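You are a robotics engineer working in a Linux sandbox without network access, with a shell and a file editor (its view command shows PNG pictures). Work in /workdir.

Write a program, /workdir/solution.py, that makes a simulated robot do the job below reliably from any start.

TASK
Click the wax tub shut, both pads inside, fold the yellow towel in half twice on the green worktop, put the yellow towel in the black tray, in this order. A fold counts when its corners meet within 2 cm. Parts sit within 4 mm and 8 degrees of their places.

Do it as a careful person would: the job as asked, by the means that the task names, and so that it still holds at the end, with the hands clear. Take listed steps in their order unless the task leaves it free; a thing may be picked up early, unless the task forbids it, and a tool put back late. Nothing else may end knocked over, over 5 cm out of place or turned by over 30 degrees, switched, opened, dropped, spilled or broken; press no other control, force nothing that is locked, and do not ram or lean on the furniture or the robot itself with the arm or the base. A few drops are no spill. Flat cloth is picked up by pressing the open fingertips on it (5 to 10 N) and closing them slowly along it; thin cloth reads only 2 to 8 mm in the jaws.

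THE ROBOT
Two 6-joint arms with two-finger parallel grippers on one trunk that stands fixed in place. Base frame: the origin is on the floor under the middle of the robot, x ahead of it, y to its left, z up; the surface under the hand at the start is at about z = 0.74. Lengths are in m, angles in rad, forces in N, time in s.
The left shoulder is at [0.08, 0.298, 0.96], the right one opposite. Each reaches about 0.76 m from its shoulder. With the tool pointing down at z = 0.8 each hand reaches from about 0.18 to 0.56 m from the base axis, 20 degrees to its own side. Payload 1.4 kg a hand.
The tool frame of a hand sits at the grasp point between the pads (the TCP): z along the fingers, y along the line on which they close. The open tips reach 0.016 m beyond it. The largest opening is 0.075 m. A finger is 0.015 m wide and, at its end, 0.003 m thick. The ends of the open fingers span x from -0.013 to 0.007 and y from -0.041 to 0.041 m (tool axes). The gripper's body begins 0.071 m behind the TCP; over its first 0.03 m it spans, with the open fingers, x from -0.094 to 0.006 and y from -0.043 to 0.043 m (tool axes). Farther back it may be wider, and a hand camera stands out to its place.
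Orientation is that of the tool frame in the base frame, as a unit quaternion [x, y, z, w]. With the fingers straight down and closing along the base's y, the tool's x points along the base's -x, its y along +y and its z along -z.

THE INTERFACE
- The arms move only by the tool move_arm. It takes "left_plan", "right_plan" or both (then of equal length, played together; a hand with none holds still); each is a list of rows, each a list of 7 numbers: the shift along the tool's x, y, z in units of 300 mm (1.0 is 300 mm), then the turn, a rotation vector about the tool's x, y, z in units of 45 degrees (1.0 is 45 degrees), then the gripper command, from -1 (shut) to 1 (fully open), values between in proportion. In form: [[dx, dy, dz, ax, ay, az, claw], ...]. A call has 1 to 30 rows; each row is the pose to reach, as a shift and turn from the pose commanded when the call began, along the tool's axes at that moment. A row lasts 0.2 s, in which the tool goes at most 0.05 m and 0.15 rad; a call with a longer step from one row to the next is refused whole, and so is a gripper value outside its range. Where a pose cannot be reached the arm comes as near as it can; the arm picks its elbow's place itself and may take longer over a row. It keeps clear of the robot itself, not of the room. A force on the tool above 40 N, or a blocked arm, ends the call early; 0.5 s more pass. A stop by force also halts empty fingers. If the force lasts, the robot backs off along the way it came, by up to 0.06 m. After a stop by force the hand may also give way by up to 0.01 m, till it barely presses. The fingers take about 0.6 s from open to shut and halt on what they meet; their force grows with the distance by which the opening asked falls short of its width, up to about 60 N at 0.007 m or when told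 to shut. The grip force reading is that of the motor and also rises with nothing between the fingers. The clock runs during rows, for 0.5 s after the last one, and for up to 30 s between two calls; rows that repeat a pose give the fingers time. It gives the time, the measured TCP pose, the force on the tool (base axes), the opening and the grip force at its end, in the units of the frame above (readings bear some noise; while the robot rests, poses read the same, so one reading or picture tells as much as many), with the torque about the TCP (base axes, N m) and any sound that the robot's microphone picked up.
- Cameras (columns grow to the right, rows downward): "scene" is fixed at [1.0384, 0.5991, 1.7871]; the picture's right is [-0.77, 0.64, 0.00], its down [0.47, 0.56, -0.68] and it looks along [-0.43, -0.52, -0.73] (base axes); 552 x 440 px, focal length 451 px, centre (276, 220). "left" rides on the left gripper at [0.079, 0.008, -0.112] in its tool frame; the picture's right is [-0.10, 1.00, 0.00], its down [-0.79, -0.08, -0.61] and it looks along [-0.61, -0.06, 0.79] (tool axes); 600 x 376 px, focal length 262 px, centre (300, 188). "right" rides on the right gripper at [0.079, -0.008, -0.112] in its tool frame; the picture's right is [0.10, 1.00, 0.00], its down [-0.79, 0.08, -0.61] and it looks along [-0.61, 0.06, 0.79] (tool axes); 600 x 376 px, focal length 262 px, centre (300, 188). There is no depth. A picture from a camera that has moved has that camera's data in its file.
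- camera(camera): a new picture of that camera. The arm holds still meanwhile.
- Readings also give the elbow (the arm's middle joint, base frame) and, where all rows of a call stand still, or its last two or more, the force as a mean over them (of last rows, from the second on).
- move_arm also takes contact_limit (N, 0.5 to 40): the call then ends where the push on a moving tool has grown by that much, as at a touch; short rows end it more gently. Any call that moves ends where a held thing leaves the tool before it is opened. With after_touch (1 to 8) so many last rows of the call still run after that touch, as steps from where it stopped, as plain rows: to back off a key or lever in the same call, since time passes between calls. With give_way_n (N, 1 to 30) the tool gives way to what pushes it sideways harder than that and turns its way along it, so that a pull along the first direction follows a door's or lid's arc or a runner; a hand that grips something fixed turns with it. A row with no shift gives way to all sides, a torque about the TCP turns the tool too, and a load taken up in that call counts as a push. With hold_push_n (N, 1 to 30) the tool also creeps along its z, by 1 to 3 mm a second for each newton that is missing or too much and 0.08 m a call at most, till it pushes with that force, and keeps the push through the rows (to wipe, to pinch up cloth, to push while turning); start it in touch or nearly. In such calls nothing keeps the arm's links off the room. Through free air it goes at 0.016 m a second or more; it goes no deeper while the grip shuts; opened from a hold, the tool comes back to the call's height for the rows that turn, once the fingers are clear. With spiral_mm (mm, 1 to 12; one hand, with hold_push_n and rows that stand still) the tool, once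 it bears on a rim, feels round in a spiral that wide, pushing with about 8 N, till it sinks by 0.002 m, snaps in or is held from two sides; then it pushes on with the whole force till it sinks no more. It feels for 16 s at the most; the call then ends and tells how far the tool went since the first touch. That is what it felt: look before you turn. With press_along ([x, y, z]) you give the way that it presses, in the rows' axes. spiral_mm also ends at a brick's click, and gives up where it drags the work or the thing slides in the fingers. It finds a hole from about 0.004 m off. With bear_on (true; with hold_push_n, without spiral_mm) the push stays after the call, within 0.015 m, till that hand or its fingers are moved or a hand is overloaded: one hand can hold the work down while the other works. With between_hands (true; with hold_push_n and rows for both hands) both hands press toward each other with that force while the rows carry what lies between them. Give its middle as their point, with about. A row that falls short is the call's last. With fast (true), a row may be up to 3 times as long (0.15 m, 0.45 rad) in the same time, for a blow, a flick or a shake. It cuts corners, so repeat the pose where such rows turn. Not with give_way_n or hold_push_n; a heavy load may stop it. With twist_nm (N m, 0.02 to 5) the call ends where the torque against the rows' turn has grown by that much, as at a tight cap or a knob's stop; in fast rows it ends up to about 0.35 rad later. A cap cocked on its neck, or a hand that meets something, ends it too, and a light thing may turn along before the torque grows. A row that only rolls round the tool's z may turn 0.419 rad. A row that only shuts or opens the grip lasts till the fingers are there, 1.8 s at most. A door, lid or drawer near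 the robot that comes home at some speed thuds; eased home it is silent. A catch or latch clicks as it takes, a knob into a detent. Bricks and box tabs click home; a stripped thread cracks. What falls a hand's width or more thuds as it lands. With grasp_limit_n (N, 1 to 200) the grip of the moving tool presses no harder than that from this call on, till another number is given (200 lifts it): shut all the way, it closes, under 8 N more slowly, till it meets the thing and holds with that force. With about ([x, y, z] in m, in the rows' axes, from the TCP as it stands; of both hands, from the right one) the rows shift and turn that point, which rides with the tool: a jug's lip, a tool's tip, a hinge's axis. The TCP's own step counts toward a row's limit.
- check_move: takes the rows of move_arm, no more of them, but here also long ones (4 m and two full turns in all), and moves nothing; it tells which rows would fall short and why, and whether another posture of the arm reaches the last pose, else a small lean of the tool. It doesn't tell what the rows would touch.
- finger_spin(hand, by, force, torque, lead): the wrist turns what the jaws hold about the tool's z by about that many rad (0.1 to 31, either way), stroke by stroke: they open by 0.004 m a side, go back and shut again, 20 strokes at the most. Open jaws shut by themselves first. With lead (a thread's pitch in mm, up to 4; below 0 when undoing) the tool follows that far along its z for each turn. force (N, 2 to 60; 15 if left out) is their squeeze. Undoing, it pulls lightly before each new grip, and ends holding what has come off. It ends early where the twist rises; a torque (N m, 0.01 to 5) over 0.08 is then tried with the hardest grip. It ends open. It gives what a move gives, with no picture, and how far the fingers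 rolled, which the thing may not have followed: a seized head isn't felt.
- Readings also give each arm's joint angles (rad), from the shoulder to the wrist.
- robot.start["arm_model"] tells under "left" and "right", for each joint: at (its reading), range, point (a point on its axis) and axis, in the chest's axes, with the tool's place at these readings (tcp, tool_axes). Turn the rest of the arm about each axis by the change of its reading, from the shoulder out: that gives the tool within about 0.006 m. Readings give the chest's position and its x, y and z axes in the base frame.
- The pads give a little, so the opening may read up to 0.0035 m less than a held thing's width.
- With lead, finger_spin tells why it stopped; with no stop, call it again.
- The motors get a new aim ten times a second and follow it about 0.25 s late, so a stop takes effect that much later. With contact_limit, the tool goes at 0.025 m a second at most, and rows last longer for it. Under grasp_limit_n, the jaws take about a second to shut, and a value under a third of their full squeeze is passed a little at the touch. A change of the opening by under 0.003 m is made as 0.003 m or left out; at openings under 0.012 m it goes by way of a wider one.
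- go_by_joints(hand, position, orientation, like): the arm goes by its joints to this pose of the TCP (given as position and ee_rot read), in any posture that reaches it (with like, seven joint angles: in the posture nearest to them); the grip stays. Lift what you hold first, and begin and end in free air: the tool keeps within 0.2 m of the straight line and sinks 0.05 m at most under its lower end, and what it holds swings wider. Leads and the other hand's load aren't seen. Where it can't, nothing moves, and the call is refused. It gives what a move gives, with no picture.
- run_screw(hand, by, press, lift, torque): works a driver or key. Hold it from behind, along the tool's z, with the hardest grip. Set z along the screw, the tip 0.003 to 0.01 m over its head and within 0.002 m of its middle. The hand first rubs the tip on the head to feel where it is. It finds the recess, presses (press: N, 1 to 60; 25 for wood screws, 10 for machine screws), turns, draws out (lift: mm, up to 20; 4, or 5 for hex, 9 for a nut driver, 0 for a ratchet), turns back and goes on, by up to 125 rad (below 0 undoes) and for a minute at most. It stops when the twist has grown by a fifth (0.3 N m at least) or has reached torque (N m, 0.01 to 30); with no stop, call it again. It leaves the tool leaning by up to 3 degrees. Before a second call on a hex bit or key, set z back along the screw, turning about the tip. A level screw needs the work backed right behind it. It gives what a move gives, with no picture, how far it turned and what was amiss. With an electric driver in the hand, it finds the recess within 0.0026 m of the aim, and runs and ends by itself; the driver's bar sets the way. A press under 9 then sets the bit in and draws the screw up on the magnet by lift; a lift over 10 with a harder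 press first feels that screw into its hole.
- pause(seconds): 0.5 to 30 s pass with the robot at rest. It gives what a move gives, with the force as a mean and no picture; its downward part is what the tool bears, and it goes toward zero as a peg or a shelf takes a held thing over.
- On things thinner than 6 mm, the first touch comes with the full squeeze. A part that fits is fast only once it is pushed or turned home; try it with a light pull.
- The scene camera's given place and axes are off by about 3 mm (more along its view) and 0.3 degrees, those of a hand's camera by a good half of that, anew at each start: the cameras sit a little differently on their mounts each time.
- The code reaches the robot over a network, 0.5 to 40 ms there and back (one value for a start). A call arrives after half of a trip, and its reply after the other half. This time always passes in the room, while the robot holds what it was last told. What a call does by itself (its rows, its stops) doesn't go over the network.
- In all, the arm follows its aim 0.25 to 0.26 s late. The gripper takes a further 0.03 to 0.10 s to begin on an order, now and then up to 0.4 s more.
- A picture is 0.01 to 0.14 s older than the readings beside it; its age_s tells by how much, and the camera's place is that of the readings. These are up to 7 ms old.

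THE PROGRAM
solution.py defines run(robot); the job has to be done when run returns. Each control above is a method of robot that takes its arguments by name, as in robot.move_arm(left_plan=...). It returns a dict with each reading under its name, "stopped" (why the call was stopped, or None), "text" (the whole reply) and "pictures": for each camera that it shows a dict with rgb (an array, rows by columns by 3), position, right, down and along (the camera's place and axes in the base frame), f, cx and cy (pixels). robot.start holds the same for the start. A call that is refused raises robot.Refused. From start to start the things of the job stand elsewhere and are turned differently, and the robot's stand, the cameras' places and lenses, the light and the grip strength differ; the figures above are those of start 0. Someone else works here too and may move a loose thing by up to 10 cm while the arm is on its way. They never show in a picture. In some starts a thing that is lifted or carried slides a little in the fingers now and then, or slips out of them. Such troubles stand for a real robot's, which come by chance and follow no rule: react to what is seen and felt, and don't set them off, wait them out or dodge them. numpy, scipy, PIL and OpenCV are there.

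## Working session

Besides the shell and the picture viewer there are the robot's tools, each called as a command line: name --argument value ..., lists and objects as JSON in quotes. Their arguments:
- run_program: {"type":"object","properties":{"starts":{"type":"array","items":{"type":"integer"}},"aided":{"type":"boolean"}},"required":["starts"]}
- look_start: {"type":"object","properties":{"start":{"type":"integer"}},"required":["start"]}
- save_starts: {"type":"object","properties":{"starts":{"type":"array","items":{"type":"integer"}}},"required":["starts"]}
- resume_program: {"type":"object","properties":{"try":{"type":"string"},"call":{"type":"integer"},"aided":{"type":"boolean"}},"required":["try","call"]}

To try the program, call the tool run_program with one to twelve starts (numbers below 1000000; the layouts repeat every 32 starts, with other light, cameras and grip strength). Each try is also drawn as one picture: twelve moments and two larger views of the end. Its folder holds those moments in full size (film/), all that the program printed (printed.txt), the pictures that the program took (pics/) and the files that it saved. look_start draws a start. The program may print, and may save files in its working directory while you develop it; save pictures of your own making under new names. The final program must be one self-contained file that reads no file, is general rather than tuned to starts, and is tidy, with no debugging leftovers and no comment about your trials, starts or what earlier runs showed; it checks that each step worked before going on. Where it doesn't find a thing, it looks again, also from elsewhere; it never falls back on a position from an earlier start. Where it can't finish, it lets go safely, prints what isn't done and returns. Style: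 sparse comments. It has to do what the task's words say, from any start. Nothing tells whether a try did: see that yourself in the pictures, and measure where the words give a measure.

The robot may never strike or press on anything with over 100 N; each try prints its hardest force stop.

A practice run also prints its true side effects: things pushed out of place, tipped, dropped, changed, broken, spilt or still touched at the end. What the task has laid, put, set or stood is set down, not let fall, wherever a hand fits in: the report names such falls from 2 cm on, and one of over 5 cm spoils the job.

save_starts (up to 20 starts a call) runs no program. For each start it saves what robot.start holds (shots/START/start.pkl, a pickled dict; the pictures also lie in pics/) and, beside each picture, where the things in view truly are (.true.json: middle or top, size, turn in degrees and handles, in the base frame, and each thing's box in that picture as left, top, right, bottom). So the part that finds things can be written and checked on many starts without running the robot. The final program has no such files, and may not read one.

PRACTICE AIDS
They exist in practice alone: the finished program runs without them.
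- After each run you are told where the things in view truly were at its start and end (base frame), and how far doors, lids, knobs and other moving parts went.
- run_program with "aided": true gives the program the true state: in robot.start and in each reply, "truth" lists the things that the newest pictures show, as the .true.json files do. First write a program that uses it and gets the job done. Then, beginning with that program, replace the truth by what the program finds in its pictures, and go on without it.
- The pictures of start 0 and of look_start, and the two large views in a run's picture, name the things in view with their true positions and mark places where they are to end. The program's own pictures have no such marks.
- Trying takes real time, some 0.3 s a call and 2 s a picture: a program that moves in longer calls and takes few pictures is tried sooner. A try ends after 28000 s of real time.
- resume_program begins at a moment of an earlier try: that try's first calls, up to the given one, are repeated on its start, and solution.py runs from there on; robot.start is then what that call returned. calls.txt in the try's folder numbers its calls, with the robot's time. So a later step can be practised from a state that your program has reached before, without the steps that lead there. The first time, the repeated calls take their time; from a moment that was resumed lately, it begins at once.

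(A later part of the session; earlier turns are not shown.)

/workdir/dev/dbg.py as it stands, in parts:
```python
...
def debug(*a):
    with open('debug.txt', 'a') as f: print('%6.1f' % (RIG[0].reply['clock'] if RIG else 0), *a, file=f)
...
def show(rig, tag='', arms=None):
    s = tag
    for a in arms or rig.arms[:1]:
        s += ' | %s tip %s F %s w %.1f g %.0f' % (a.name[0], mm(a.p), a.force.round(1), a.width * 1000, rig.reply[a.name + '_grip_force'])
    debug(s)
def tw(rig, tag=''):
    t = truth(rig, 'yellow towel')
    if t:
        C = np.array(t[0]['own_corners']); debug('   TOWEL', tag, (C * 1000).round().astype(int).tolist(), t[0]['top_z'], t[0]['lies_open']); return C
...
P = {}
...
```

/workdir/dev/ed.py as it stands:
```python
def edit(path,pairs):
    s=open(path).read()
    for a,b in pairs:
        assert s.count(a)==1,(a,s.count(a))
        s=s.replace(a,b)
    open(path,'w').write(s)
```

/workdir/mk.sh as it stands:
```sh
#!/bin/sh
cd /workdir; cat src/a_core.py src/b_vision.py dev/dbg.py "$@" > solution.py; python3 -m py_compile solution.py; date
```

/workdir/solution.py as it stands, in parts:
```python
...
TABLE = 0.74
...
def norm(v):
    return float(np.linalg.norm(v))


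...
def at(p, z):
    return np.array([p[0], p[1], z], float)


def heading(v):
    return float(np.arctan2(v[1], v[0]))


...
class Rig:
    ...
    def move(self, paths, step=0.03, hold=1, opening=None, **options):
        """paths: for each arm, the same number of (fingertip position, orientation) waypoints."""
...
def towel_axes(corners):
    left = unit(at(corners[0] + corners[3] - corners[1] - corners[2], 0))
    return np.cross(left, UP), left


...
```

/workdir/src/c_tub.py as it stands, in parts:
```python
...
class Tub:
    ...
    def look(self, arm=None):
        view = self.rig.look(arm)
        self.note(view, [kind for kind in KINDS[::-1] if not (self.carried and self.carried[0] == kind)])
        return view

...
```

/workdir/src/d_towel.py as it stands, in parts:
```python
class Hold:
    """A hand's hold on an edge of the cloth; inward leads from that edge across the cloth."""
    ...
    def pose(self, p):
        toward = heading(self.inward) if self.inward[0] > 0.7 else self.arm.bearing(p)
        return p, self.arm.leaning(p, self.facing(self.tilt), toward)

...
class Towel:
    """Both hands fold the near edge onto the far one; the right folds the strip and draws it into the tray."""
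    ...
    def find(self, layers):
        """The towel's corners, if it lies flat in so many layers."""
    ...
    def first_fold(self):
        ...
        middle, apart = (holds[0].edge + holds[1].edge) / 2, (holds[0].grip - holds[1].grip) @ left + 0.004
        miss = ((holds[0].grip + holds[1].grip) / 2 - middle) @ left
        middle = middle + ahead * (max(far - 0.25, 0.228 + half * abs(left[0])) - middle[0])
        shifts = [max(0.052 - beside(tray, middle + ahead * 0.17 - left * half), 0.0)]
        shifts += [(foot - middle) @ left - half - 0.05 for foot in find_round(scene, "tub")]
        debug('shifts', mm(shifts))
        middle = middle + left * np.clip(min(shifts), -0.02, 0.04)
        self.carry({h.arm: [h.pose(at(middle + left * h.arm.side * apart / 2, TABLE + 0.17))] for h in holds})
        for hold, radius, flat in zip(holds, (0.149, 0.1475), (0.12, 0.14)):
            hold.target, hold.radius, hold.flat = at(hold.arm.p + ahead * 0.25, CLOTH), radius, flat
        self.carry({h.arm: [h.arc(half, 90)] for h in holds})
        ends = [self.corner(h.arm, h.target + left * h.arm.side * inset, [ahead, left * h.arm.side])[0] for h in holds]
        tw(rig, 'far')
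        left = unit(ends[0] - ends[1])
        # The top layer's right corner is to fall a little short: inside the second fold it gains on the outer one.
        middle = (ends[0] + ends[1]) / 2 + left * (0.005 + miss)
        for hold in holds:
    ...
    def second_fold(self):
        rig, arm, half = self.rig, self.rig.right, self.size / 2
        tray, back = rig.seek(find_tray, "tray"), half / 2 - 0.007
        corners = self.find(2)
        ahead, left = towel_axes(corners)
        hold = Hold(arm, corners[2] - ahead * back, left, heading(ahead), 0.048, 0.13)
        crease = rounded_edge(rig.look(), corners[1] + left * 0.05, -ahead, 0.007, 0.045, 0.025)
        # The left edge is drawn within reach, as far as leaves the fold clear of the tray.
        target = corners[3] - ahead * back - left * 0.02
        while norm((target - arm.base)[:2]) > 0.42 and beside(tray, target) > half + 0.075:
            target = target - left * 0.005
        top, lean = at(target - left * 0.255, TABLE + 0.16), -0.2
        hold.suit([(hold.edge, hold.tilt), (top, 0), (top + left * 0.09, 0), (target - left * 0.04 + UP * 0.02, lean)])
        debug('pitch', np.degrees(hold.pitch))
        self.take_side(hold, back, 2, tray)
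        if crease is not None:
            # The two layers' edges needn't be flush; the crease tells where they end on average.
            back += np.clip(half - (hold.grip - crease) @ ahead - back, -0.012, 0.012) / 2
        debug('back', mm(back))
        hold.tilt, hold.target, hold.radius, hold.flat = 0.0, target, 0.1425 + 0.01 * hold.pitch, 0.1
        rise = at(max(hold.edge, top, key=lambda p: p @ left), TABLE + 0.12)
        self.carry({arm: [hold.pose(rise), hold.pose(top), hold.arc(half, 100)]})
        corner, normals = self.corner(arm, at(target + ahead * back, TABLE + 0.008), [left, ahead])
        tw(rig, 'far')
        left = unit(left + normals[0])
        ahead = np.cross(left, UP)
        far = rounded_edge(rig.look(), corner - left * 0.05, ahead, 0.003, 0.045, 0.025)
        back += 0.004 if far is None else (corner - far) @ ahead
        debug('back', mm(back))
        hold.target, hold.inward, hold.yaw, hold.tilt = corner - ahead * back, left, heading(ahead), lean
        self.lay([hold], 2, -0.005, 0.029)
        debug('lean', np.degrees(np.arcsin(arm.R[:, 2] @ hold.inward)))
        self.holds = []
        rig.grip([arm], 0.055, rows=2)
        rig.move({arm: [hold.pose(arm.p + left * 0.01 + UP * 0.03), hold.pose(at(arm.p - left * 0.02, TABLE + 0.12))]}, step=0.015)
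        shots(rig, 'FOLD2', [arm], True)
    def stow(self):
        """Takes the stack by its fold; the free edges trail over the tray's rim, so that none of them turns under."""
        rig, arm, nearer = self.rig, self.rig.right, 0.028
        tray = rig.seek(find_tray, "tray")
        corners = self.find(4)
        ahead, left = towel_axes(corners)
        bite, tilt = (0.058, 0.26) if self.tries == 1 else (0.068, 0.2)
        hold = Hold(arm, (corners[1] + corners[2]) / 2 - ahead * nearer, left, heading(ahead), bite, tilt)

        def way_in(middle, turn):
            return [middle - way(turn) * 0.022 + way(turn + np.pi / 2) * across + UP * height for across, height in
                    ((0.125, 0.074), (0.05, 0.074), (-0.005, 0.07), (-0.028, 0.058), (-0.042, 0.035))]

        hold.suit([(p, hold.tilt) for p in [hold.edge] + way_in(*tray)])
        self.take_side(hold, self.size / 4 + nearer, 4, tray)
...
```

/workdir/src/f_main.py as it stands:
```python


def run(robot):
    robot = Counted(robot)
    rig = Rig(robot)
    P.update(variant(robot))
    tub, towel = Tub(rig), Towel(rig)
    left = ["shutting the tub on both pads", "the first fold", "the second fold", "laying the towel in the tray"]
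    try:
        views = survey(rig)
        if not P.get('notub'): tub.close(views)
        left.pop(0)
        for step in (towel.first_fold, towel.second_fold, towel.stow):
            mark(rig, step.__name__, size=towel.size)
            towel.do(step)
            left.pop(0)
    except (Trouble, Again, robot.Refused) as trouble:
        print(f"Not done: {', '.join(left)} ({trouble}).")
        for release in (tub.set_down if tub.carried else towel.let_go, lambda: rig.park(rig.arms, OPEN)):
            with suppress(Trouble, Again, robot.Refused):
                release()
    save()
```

View /workdir/dev/v.png

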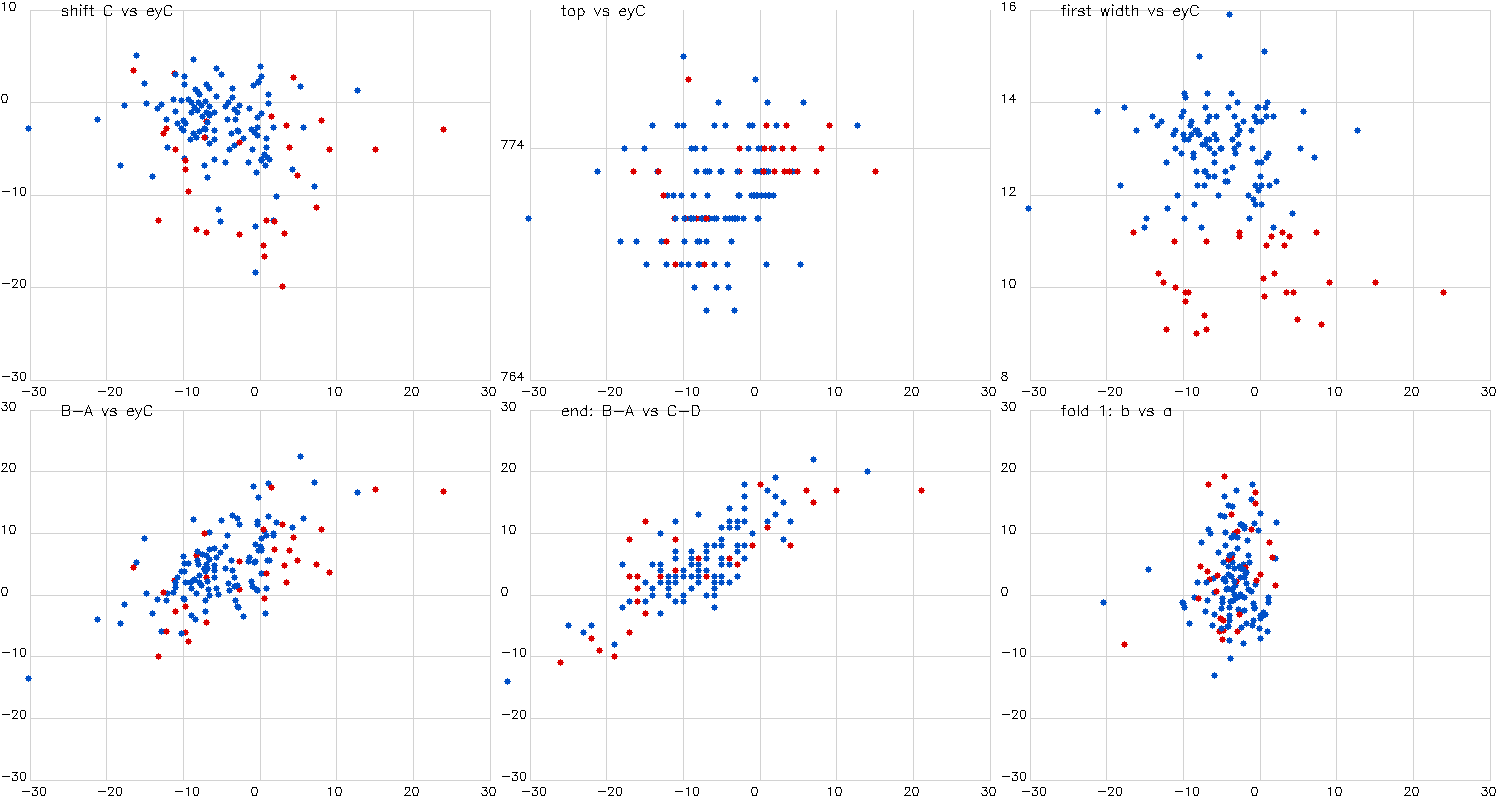

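```bash
cd /workdir && cp solution.py dev/final_v1.py && cp src/d_towel.py dev/d_towel_final_v1.py && cat > dev/x_crease.py <<'E'


def crease(self):
    rig, arm = self.rig, self.rig.right
    corners = self.find(4)
    ahead, left = towel_axes(corners)
    mid = (corners[1] + corners[2]) / 2
    tw(rig, 'CREASE')
    for inset in P['insets']:
        hold = Hold(arm, mid, left, heading(ahead), 0.0)
        path = []
        for x in (-0.06, -0.02, 0.02, 0.06):
            p = mid + left * inset + ahead * x
            rig.move({arm: [hold.pose(at(p, TABLE + 0.045))]}, opening=0.0)
            rig.move({arm: [hold.pose(at(p, TABLE + 0.006))]}, step=0.01)
            show(rig, 'creasing', [arm])
            rig.move({arm: [hold.pose(at(p, TABLE + 0.045))]}, hold=0)
        rig.look(); tw(rig, 'CREASE')
    rig.move({arm: [hold.pose(at(p, TABLE + 0.12))]}, hold=0)


_second = Towel.second_fold
def second_fold(self):
    _second(self)
    debug('MARK crease')
    crease(self)
Towel.second_fold = second_fold
E
python3 - <<'E'
exec(open('dev/ed.py').read())
edit('src/d_towel.py',[("zip(holds, (0.149, 0.1475), (0.12, 0.14))","zip(holds, P.get('r1', (0.149, 0.1475)), P.get('k1', (0.12, 0.14)))"),
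("heading(ahead), 0.048, 0.13)","heading(ahead), *P.get('g2', (0.048, 0.13)))"),
("0.1425 + 0.01 * hold.pitch","P.get('r2', 0.1425) + 0.01 * hold.pitch"),
("back += 0.004 if far is None else (corner - far) @ ahead","back += P.get('dx', 0) + (0.004 if far is None else (corner - far) @ ahead)"),
("(0.058, 0.26) if self.tries == 1","P.get('g4', (0.058, 0.26)) if self.tries == 1"),
])
E
echo "{'all': dict(notub=1, r1=(.150,.1495), g2=(.042,.14), insets=(.012,.022))}" > dev/variants.txt; ./mk.sh src/c_tub.py src/d_towel.py dev/x_crease.py src/e_survey.py src/f_main.py
cat > dev/cz.py <<'E'
import sys,glob,re,numpy as np
for d in sorted(sum([glob.glob('/workdir/runs/%s_*'%a) for a in sys.argv[1].split(',')],[])):
    T=open(d+'/debug.txt').read()
    if 'MARK crease' not in T: print(d,'incomplete'); continue
    t=T[T.find('MARK crease'):]
    co=np.array(eval(re.findall(r'find (\[\[.*\]\])',t)[0])); l=co[0]+co[3]-co[1]-co[2]; l/=np.linalg.norm(l); ax=np.array([[l[1],-l[0]],l])
    s=''
    for c,top in re.findall(r'TOWEL CREASE (\[\[.*\]\]) (\S+)',t):
        F=np.array(eval(c),float)[:,:2]; f=(F-F[3])@ax.T; s+=' | '+' '.join('%3.0f,%3.0f'%tuple(x) for x in f[:3])+' '+top[-2:]
    print(d[-4:],s,'| F',np.mean([float(x.split()[-1]) for x in re.findall(r'creasing.*F \[(.*?)\]',t)]).round(),' '.join(re.findall(r'lift \|.* w (\S+)',t)))
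E
```

```text
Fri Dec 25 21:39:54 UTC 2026
```

run_program --starts '[324,325,326,327,328,329,330,331,332,333]' --aided true

```text
start 324: the program ran to its end; ended at 168 s after 134 calls; force stops 0; side effects: none; picture: runs/108_start324/film.png
truly, at the start (base frame, m): wax tub middle [0.419, 0.174, 0.772], turned 169.0 degrees; wax pad middle [0.602, 0.212, 0.748], turned 180.0 degrees; wax pad middle [0.515, 0.113, 0.748], turned 36.0 degrees; tub lid middle [0.298, 0.3, 0.747], turned 16.0 degrees; yellow towel middle [0.476, -0.146, 0.744], its own corners [[0.281, 0.003, 0.744], [0.318, -0.339, 0.743], [0.673, -0.303, 0.745], [0.632, 0.05, 0.744]], 98% lying open; green worktop top [0.602, -0.15, 0.74], turned -90.0 degrees; black tray top [0.46, -0.5, 0.744], turned -90.0 degrees; red tray middle [0.36, 0.76, 0.753], turned -90.0 degrees
truly, at the end (base frame, m): wax tub middle [0.419, 0.174, 0.772], turned 169.0 degrees; wax pad middle [0.602, 0.212, 0.748], turned 180.0 degrees; wax pad middle [0.515, 0.113, 0.748], turned 36.0 degrees; tub lid middle [0.298, 0.3, 0.747], turned 16.0 degrees; yellow towel middle [0.458, -0.487, 0.756], its own corners [[0.538, -0.395, 0.752], [0.531, -0.389, 0.757], [0.539, -0.403, 0.764], [0.545, -0.397, 0.747]], 26% lying open; green worktop top [0.602, -0.15, 0.74], turned -90.0 degrees; black tray top [0.46, -0.5, 0.744], turned -90.0 degrees; black tray middle [0.46, -0.5, 0.76], turned -90.0 degrees

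start 325: the program ran to its end; ended at 155 s after 129 calls; force stops 0; side effects: none; picture: runs/108_start325/film.png
truly, at the start (base frame, m): wax tub middle [0.343, 0.304, 0.772], turned -173.0 degrees; wax pad middle [0.528, 0.32, 0.748], turned 60.0 degrees; wax pad middle [0.434, 0.446, 0.748], turned -103.0 degrees; tub lid middle [0.209, 0.316, 0.747], turned -86.0 degrees; yellow towel middle [0.45, 0.013, 0.744], its own corners [[0.25, 0.155, 0.744], [0.299, -0.185, 0.743], [0.652, -0.137, 0.745], [0.599, 0.214, 0.744]], 98% lying open; green worktop top [0.502, 0.0, 0.74], turned -90.0 degrees; black tray top [0.36, -0.35, 0.744], turned -90.0 degrees; black tray middle [0.36, -0.35, 0.76], turned -90.0 degrees
truly, at the end (base frame, m): wax tub middle [0.343, 0.304, 0.772], turned -173.0 degrees; wax pad middle [0.528, 0.32, 0.748], turned 60.0 degrees; wax pad middle [0.434, 0.446, 0.748], turned -103.0 degrees; tub lid middle [0.209, 0.316, 0.747], turned -86.0 degrees; yellow towel middle [0.358, -0.342, 0.756], its own corners [[0.435, -0.25, 0.752], [0.439, -0.249, 0.758], [0.445, -0.261, 0.765], [0.439, -0.251, 0.747]], 26% lying open; green worktop top [0.502, 0.0, 0.74], turned -90.0 degrees; black tray top [0.36, -0.35, 0.744], turned -90.0 degrees; black tray middle [0.36, -0.35, 0.76], turned -90.0 degrees

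start 326: the program ran to its end; ended at 158 s after 136 calls; force stops 0; side effects: none; picture: runs/108_start326/film.png
truly, at the start (base frame, m): wax tub middle [0.393, 0.368, 0.772], turned -162.0 degrees; wax pad middle [0.691, 0.274, 0.748], turned 167.0 degrees; wax pad middle [0.41, 0.271, 0.748], turned 81.0 degrees; tub lid middle [0.443, 0.183, 0.747], turned 58.0 degrees; yellow towel middle [0.58, -0.044, 0.744], its own corners [[0.381, 0.1, 0.744], [0.426, -0.24, 0.743], [0.781, -0.196, 0.745], [0.731, 0.156, 0.744]], 98% lying open; green worktop top [0.652, -0.05, 0.74], turned -90.0 degrees; black tray top [0.51, -0.4, 0.744], turned -90.0 degrees
truly, at the end (base frame, m): wax tub middle [0.393, 0.368, 0.772], turned -162.0 degrees; wax pad middle [0.691, 0.274, 0.748], turned 167.0 degrees; wax pad middle [0.41, 0.271, 0.748], turned 81.0 degrees; tub lid middle [0.443, 0.183, 0.747], turned 58.0 degrees; yellow towel middle [0.518, -0.407, 0.755], its own corners [[0.595, -0.308, 0.753], [0.587, -0.308, 0.758], [0.591, -0.322, 0.765], [0.595, -0.309, 0.747]], 26% lying open; green worktop top [0.652, -0.05, 0.74], turned -90.0 degrees; black tray top [0.51, -0.4, 0.744], turned -90.0 degrees; black tray middle [0.51, -0.4, 0.76], turned -90.0 degrees

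start 327: the program ran to its end; ended at 157 s after 129 calls; force stops 0; side effects: none; picture: runs/108_start327/film.png
truly, at the start (base frame, m): wax tub middle [0.348, 0.074, 0.772], turned -9.0 degrees; wax pad middle [0.602, 0.16, 0.748], turned -11.0 degrees; wax pad middle [0.492, 0.323, 0.748], turned -154.0 degrees; tub lid middle [0.326, 0.177, 0.747], turned -41.0 degrees; yellow towel middle [0.472, -0.128, 0.744], its own corners [[0.272, 0.014, 0.744], [0.32, -0.326, 0.743], [0.674, -0.278, 0.745], [0.621, 0.073, 0.744]], 98% lying open; green worktop top [0.602, -0.15, 0.74], turned -90.0 degrees; black tray top [0.46, -0.5, 0.744], turned -90.0 degrees
truly, at the end (base frame, m): wax tub middle [0.348, 0.074, 0.772], turned -9.0 degrees; wax pad middle [0.602, 0.16, 0.748], turned -11.0 degrees; wax pad middle [0.492, 0.323, 0.748], turned -154.0 degrees; tub lid middle [0.326, 0.177, 0.747], turned -41.0 degrees; yellow towel middle [0.456, -0.489, 0.756], its own corners [[0.532, -0.395, 0.752], [0.536, -0.395, 0.757], [0.539, -0.406, 0.765], [0.535, -0.397, 0.747]], 26% lying open; green worktop top [0.602, -0.15, 0.74], turned -90.0 degrees; black tray top [0.46, -0.5, 0.744], turned -90.0 degrees; black tray middle [0.46, -0.5, 0.76], turned -90.0 degrees

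start 328: the program ran to its end; ended at 158 s after 133 calls; force stops 0; side effects: none; picture: runs/108_start328/film.png
truly, at the start (base frame, m): wax tub middle [0.557, 0.339, 0.772], turned 72.0 degrees; wax pad middle [0.404, 0.113, 0.748], turned 67.0 degrees; wax pad middle [0.491, 0.164, 0.748], turned -9.0 degrees; tub lid middle [0.35, 0.249, 0.747], turned 66.0 degrees; yellow towel middle [0.513, -0.146, 0.744], its own corners [[0.32, 0.005, 0.744], [0.352, -0.336, 0.743], [0.708, -0.306, 0.745], [0.672, 0.048, 0.744]], 97% lying open; green worktop top [0.602, -0.15, 0.74], turned -90.0 degrees; black tray top [0.46, -0.5, 0.744], turned -90.0 degrees; red tray middle [0.36, 0.76, 0.753], turned -90.0 degrees
truly, at the end (base frame, m): wax tub middle [0.557, 0.339, 0.772], turned 72.0 degrees; wax pad middle [0.404, 0.113, 0.748], turned 67.0 degrees; wax pad middle [0.491, 0.164, 0.748], turned -9.0 degrees; tub lid middle [0.35, 0.249, 0.747], turned 66.0 degrees; yellow towel middle [0.469, -0.496, 0.755], its own corners [[0.546, -0.404, 0.752], [0.552, -0.405, 0.754], [0.557, -0.419, 0.765], [0.55, -0.406, 0.747]], 26% lying open; green worktop top [0.602, -0.15, 0.74], turned -90.0 degrees; black tray top [0.46, -0.5, 0.744], turned -90.0 degrees; black tray middle [0.46, -0.5, 0.76], turned -90.0 degrees

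start 329: the program ran to its end; ended at 154 s after 130 calls; force stops 0; side effects: none; picture: runs/108_start329/film.png
truly, at the start (base frame, m): wax tub middle [0.337, 0.311, 0.772], turned 58.0 degrees; wax pad middle [0.194, 0.422, 0.748], turned -1.0 degrees; wax pad middle [0.479, 0.297, 0.748], turned -117.0 degrees; tub lid middle [0.306, 0.437, 0.747], turned -92.0 degrees; yellow towel middle [0.501, 0.014, 0.744], its own corners [[0.3, 0.155, 0.744], [0.351, -0.185, 0.743], [0.704, -0.135, 0.745], [0.649, 0.216, 0.744]], 97% lying open; green worktop top [0.502, 0.0, 0.74], turned -90.0 degrees; black tray top [0.36, -0.35, 0.744], turned -90.0 degrees; black tray middle [0.36, -0.35, 0.76], turned -90.0 degrees
truly, at the end (base frame, m): wax tub middle [0.337, 0.311, 0.772], turned 58.0 degrees; wax pad middle [0.194, 0.422, 0.748], turned -1.0 degrees; wax pad middle [0.479, 0.297, 0.748], turned -117.0 degrees; tub lid middle [0.306, 0.437, 0.747], turned -92.0 degrees; yellow towel middle [0.361, -0.355, 0.756], its own corners [[0.434, -0.257, 0.753], [0.432, -0.258, 0.759], [0.439, -0.271, 0.764], [0.432, -0.252, 0.747]], 26% lying open; green worktop top [0.502, 0.0, 0.74], turned -90.0 degrees; black tray top [0.36, -0.35, 0.744], turned -90.0 degrees; black tray middle [0.36, -0.35, 0.76], turned -90.0 degrees

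start 330: the program ran to its end; ended at 156 s after 130 calls; force stops 0; side effects: none; picture: runs/108_start330/film.png
truly, at the start (base frame, m): wax tub middle [0.26, 0.135, 0.772], turned 89.0 degrees; wax pad middle [0.366, 0.168, 0.748], turned 50.0 degrees; wax pad middle [0.507, 0.201, 0.748], turned -69.0 degrees; tub lid middle [0.209, 0.361, 0.747], turned -91.0 degrees; yellow towel middle [0.499, -0.065, 0.744], its own corners [[0.315, 0.097, 0.744], [0.327, -0.246, 0.743], [0.684, -0.236, 0.745], [0.669, 0.119, 0.744]], 98% lying open; green worktop top [0.502, -0.1, 0.74], turned -90.0 degrees; black tray top [0.36, -0.45, 0.744], turned -90.0 degrees; black tray middle [0.36, -0.45, 0.76], turned -90.0 degrees
truly, at the end (base frame, m): wax tub middle [0.26, 0.135, 0.772], turned 89.0 degrees; wax pad middle [0.366, 0.168, 0.748], turned 50.0 degrees; wax pad middle [0.507, 0.201, 0.748], turned -69.0 degrees; tub lid middle [0.209, 0.361, 0.747], turned -91.0 degrees; yellow towel middle [0.367, -0.442, 0.755], its own corners [[0.446, -0.347, 0.752], [0.449, -0.35, 0.758], [0.452, -0.366, 0.765], [0.445, -0.347, 0.747]], 26% lying open; green worktop top [0.502, -0.1, 0.74], turned -90.0 degrees; black tray top [0.36, -0.45, 0.744], turned -90.0 degrees; black tray middle [0.36, -0.45, 0.76], turned -90.0 degrees

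start 331: the program ran to its end; ended at 156 s after 135 calls; force stops 0; side effects: none; picture: runs/108_start331/film.png
truly, at the start (base frame, m): wax tub middle [0.314, 0.168, 0.772], turned -32.0 degrees; wax pad middle [0.527, 0.285, 0.748], turned -125.0 degrees; wax pad middle [0.435, 0.248, 0.748], turned 85.0 degrees; tub lid middle [0.469, 0.447, 0.747], turned 31.0 degrees; yellow towel middle [0.502, -0.023, 0.744], its own corners [[0.306, 0.124, 0.744], [0.345, -0.217, 0.743], [0.7, -0.179, 0.745], [0.656, 0.174, 0.744]], 98% lying open; green worktop top [0.552, -0.05, 0.74], turned -90.0 degrees; black tray top [0.41, -0.4, 0.744], turned -90.0 degrees; black tray middle [0.41, -0.4, 0.76], turned -90.0 degrees; red tray middle [0.31, 0.86, 0.753], turned -90.0 degrees
truly, at the end (base frame, m): wax tub middle [0.314, 0.168, 0.772], turned -32.0 degrees; wax pad middle [0.527, 0.285, 0.748], turned -125.0 degrees; wax pad middle [0.435, 0.248, 0.748], turned 85.0 degrees; tub lid middle [0.469, 0.447, 0.747], turned 31.0 degrees; yellow towel middle [0.417, -0.394, 0.755], its own corners [[0.492, -0.298, 0.752], [0.497, -0.302, 0.756], [0.501, -0.315, 0.767], [0.497, -0.3, 0.747]], 26% lying open; green worktop top [0.552, -0.05, 0.74], turned -90.0 degrees; black tray top [0.41, -0.4, 0.744], turned -90.0 degrees; black tray middle [0.41, -0.4, 0.76], turned -90.0 degrees

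start 332: the program ran to its end; ended at 150 s after 133 calls; force stops 0; side effects: none; picture: runs/108_start332/film.png
truly, at the start (base frame, m): wax tub middle [0.291, 0.423, 0.772], turned 179.0 degrees; wax pad middle [0.339, 0.567, 0.748], turned 116.0 degrees; wax pad middle [0.33, 0.327, 0.748], turned -132.0 degrees; tub lid middle [0.546, 0.355, 0.747], turned 164.0 degrees; yellow towel middle [0.479, 0.054, 0.744], its own corners [[0.289, 0.209, 0.744], [0.315, -0.134, 0.743], [0.671, -0.109, 0.745], [0.641, 0.245, 0.744]], 98% lying open; green worktop top [0.552, 0.05, 0.74], turned -90.0 degrees; black tray top [0.41, -0.3, 0.744], turned -90.0 degrees; black tray middle [0.41, -0.3, 0.76], turned -90.0 degrees
truly, at the end (base frame, m): wax tub middle [0.291, 0.423, 0.772], turned 179.0 degrees; wax pad middle [0.339, 0.567, 0.748], turned 116.0 degrees; wax pad middle [0.33, 0.327, 0.748], turned -132.0 degrees; tub lid middle [0.546, 0.355, 0.747], turned 164.0 degrees; yellow towel middle [0.409, -0.289, 0.756], its own corners [[0.484, -0.194, 0.753], [0.479, -0.191, 0.759], [0.486, -0.204, 0.764], [0.486, -0.19, 0.748]], 25% lying open; green worktop top [0.552, 0.05, 0.74], turned -90.0 degrees; black tray top [0.41, -0.3, 0.744], turned -90.0 degrees; black tray middle [0.41, -0.3, 0.76], turned -90.0 degrees

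start 333: the program ran to its end; ended at 151 s after 131 calls; force stops 0; side effects: none; picture: runs/108_start333/film.png
truly, at the start (base frame, m): wax tub middle [0.321, 0.298, 0.772], turned 103.0 degrees; wax pad middle [0.533, 0.477, 0.748], turned 91.0 degrees; wax pad middle [0.515, 0.34, 0.748], turned 45.0 degrees; tub lid middle [0.343, 0.492, 0.747], turned -7.0 degrees; yellow towel middle [0.552, 0.073, 0.744], its own corners [[0.38, 0.248, 0.744], [0.368, -0.095, 0.743], [0.725, -0.111, 0.745], [0.734, 0.245, 0.744]], 98% lying open; green worktop top [0.602, 0.05, 0.74], turned -90.0 degrees; black tray top [0.46, -0.3, 0.744], turned -90.0 degrees; black tray middle [0.46, -0.3, 0.76], turned -90.0 degrees
truly, at the end (base frame, m): wax tub middle [0.321, 0.298, 0.772], turned 103.0 degrees; wax pad middle [0.533, 0.477, 0.748], turned 91.0 degrees; wax pad middle [0.515, 0.34, 0.748], turned 45.0 degrees; tub lid middle [0.343, 0.492, 0.747], turned -7.0 degrees; yellow towel middle [0.457, -0.292, 0.756], its own corners [[0.535, -0.2, 0.751], [0.542, -0.2, 0.755], [0.545, -0.215, 0.763], [0.531, -0.199, 0.747]], 26% lying open; green worktop top [0.602, 0.05, 0.74], turned -90.0 degrees; black tray top [0.46, -0.3, 0.744], turned -90.0 degrees; black tray middle [0.46, -0.3, 0.76], turned -90.0 degrees
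```

```bash
cd /workdir && python3 dev/d2.py 108; python3 dev/cz.py 108; grep -H "AGAIN" runs/108_*/debug.txt | cut -c1-200
```

```text
 324  -8  -0  -3  11  12 -92 -11 -11   4  -2  12 -14  -6   8  -6  16   0 15 
 325  -5   4   1  15  15 -90  -2  -2   2  -2   6   0   6   2 -10  15  12 22 
 326   4  -3   7  13  15 -88  -6 -10   0  -7  14  -8  -4   1 -13  15   4 17 
 327  -1   0   3  15  15 -84   3  -3  -1  -7   8   1   4   2  -9  13   0 17 
 328  -4   0  -1  14  14 -91  -6  -3  -0  -9  10   2   7   1 -13  19   0 15 
 329  -0  -2   2   9   9 -85  -3  -1  -5 -14  14   0   7  -6 -19  20  12 10 
 330   1   1   5  12  13 -82   1  -3  -3 -16  17   4   7  -3 -19  20   0 11 
 331 -15   3  -2  22  22 -90  -3  -1  -6 -13  19   0   4  -2 -15  19   0 14 
 332  -7   6  -1  12  12 -94  -9  -8   4  -4  10  -7   0  -1 -14  15  16 18 
 333   5  -5   1   9   9 -81  13   8  -6 -16  18  11  14  -1 -16  21  12 14 
       a  ya   b  yb  m1 tip exB exC eyB eyC  m2 sxB sxC syB syC  mS pitch
      -3   0   1  13  14 -88  -2  -3  -1  -9  13  -1   4   0 -13  17   6
     5.6 3.0 2.9 3.5 3.4 4.1 6.5 5.3 3.6 5.2 4.1 6.6 5.6 3.5 4.0 2.8 6.2
t324  |  -8,  1 -11,  4 -11, -2 71 |  -8,  2 -11,  4  -8, -5 71 |  -8,  2 -11,  4  -7, -8 77 | F 6.0 12.2
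t325  |  -5,  4  -2,  2  -2, -2 71 |  -5,  4  -2,  2  -1, -3 71 |  -5,  4  -3,  2  -1, -5 71 | F 4.0 11.4
t326  |   3, -2  -6,  0 -10, -7 71 |   3, -2  -6,  0  -9, -7 71 |   3, -2  -6,  0  -8,-10 77 | F 4.0 11.7
t327  |  -1,  0   3, -1  -3, -7 71 |  -1,  0   3, -1  -2, -8 71 |  -1,  0   3, -1  -0, -9 71 | F 5.0 13.7
t328  |  -4,  1  -6, -0  -3, -9 71 |  -4,  1  -6, -0  -0,-12 71 |  -4,  0  -6, -0   1,-13 71 | F 5.0 12.5
t329  |   1, -1  -3, -5  -1,-14 77 |   1, -1  -3, -5  -1,-14 69 |   1, -1  -3, -5   0,-14 69 | F 4.0 11.6
t330  |   3, -0   1, -3  -3,-16 77 |   3, -0   1, -3  -2,-16 77 |   3, -0   1, -3   0,-18 69 | F 5.0 13.7
t331  | -10,  3  -3, -6  -0,-13 72 | -10,  3  -3, -6   0,-13 72 | -10,  3  -3, -6   2,-15 71 | F 5.0 12.5
t332  |  -4,  5  -9,  4  -8, -4 71 |  -4,  5  -9,  5  -7, -6 69 |  -4,  5  -9,  5  -6, -7 69 | F 5.0 12.6
t333  |   4, -4  13, -5   9,-16 71 |   4, -4  13, -5   9,-17 71 |   4, -4  13, -5  10,-18 71 | F 5.0 13.3
```

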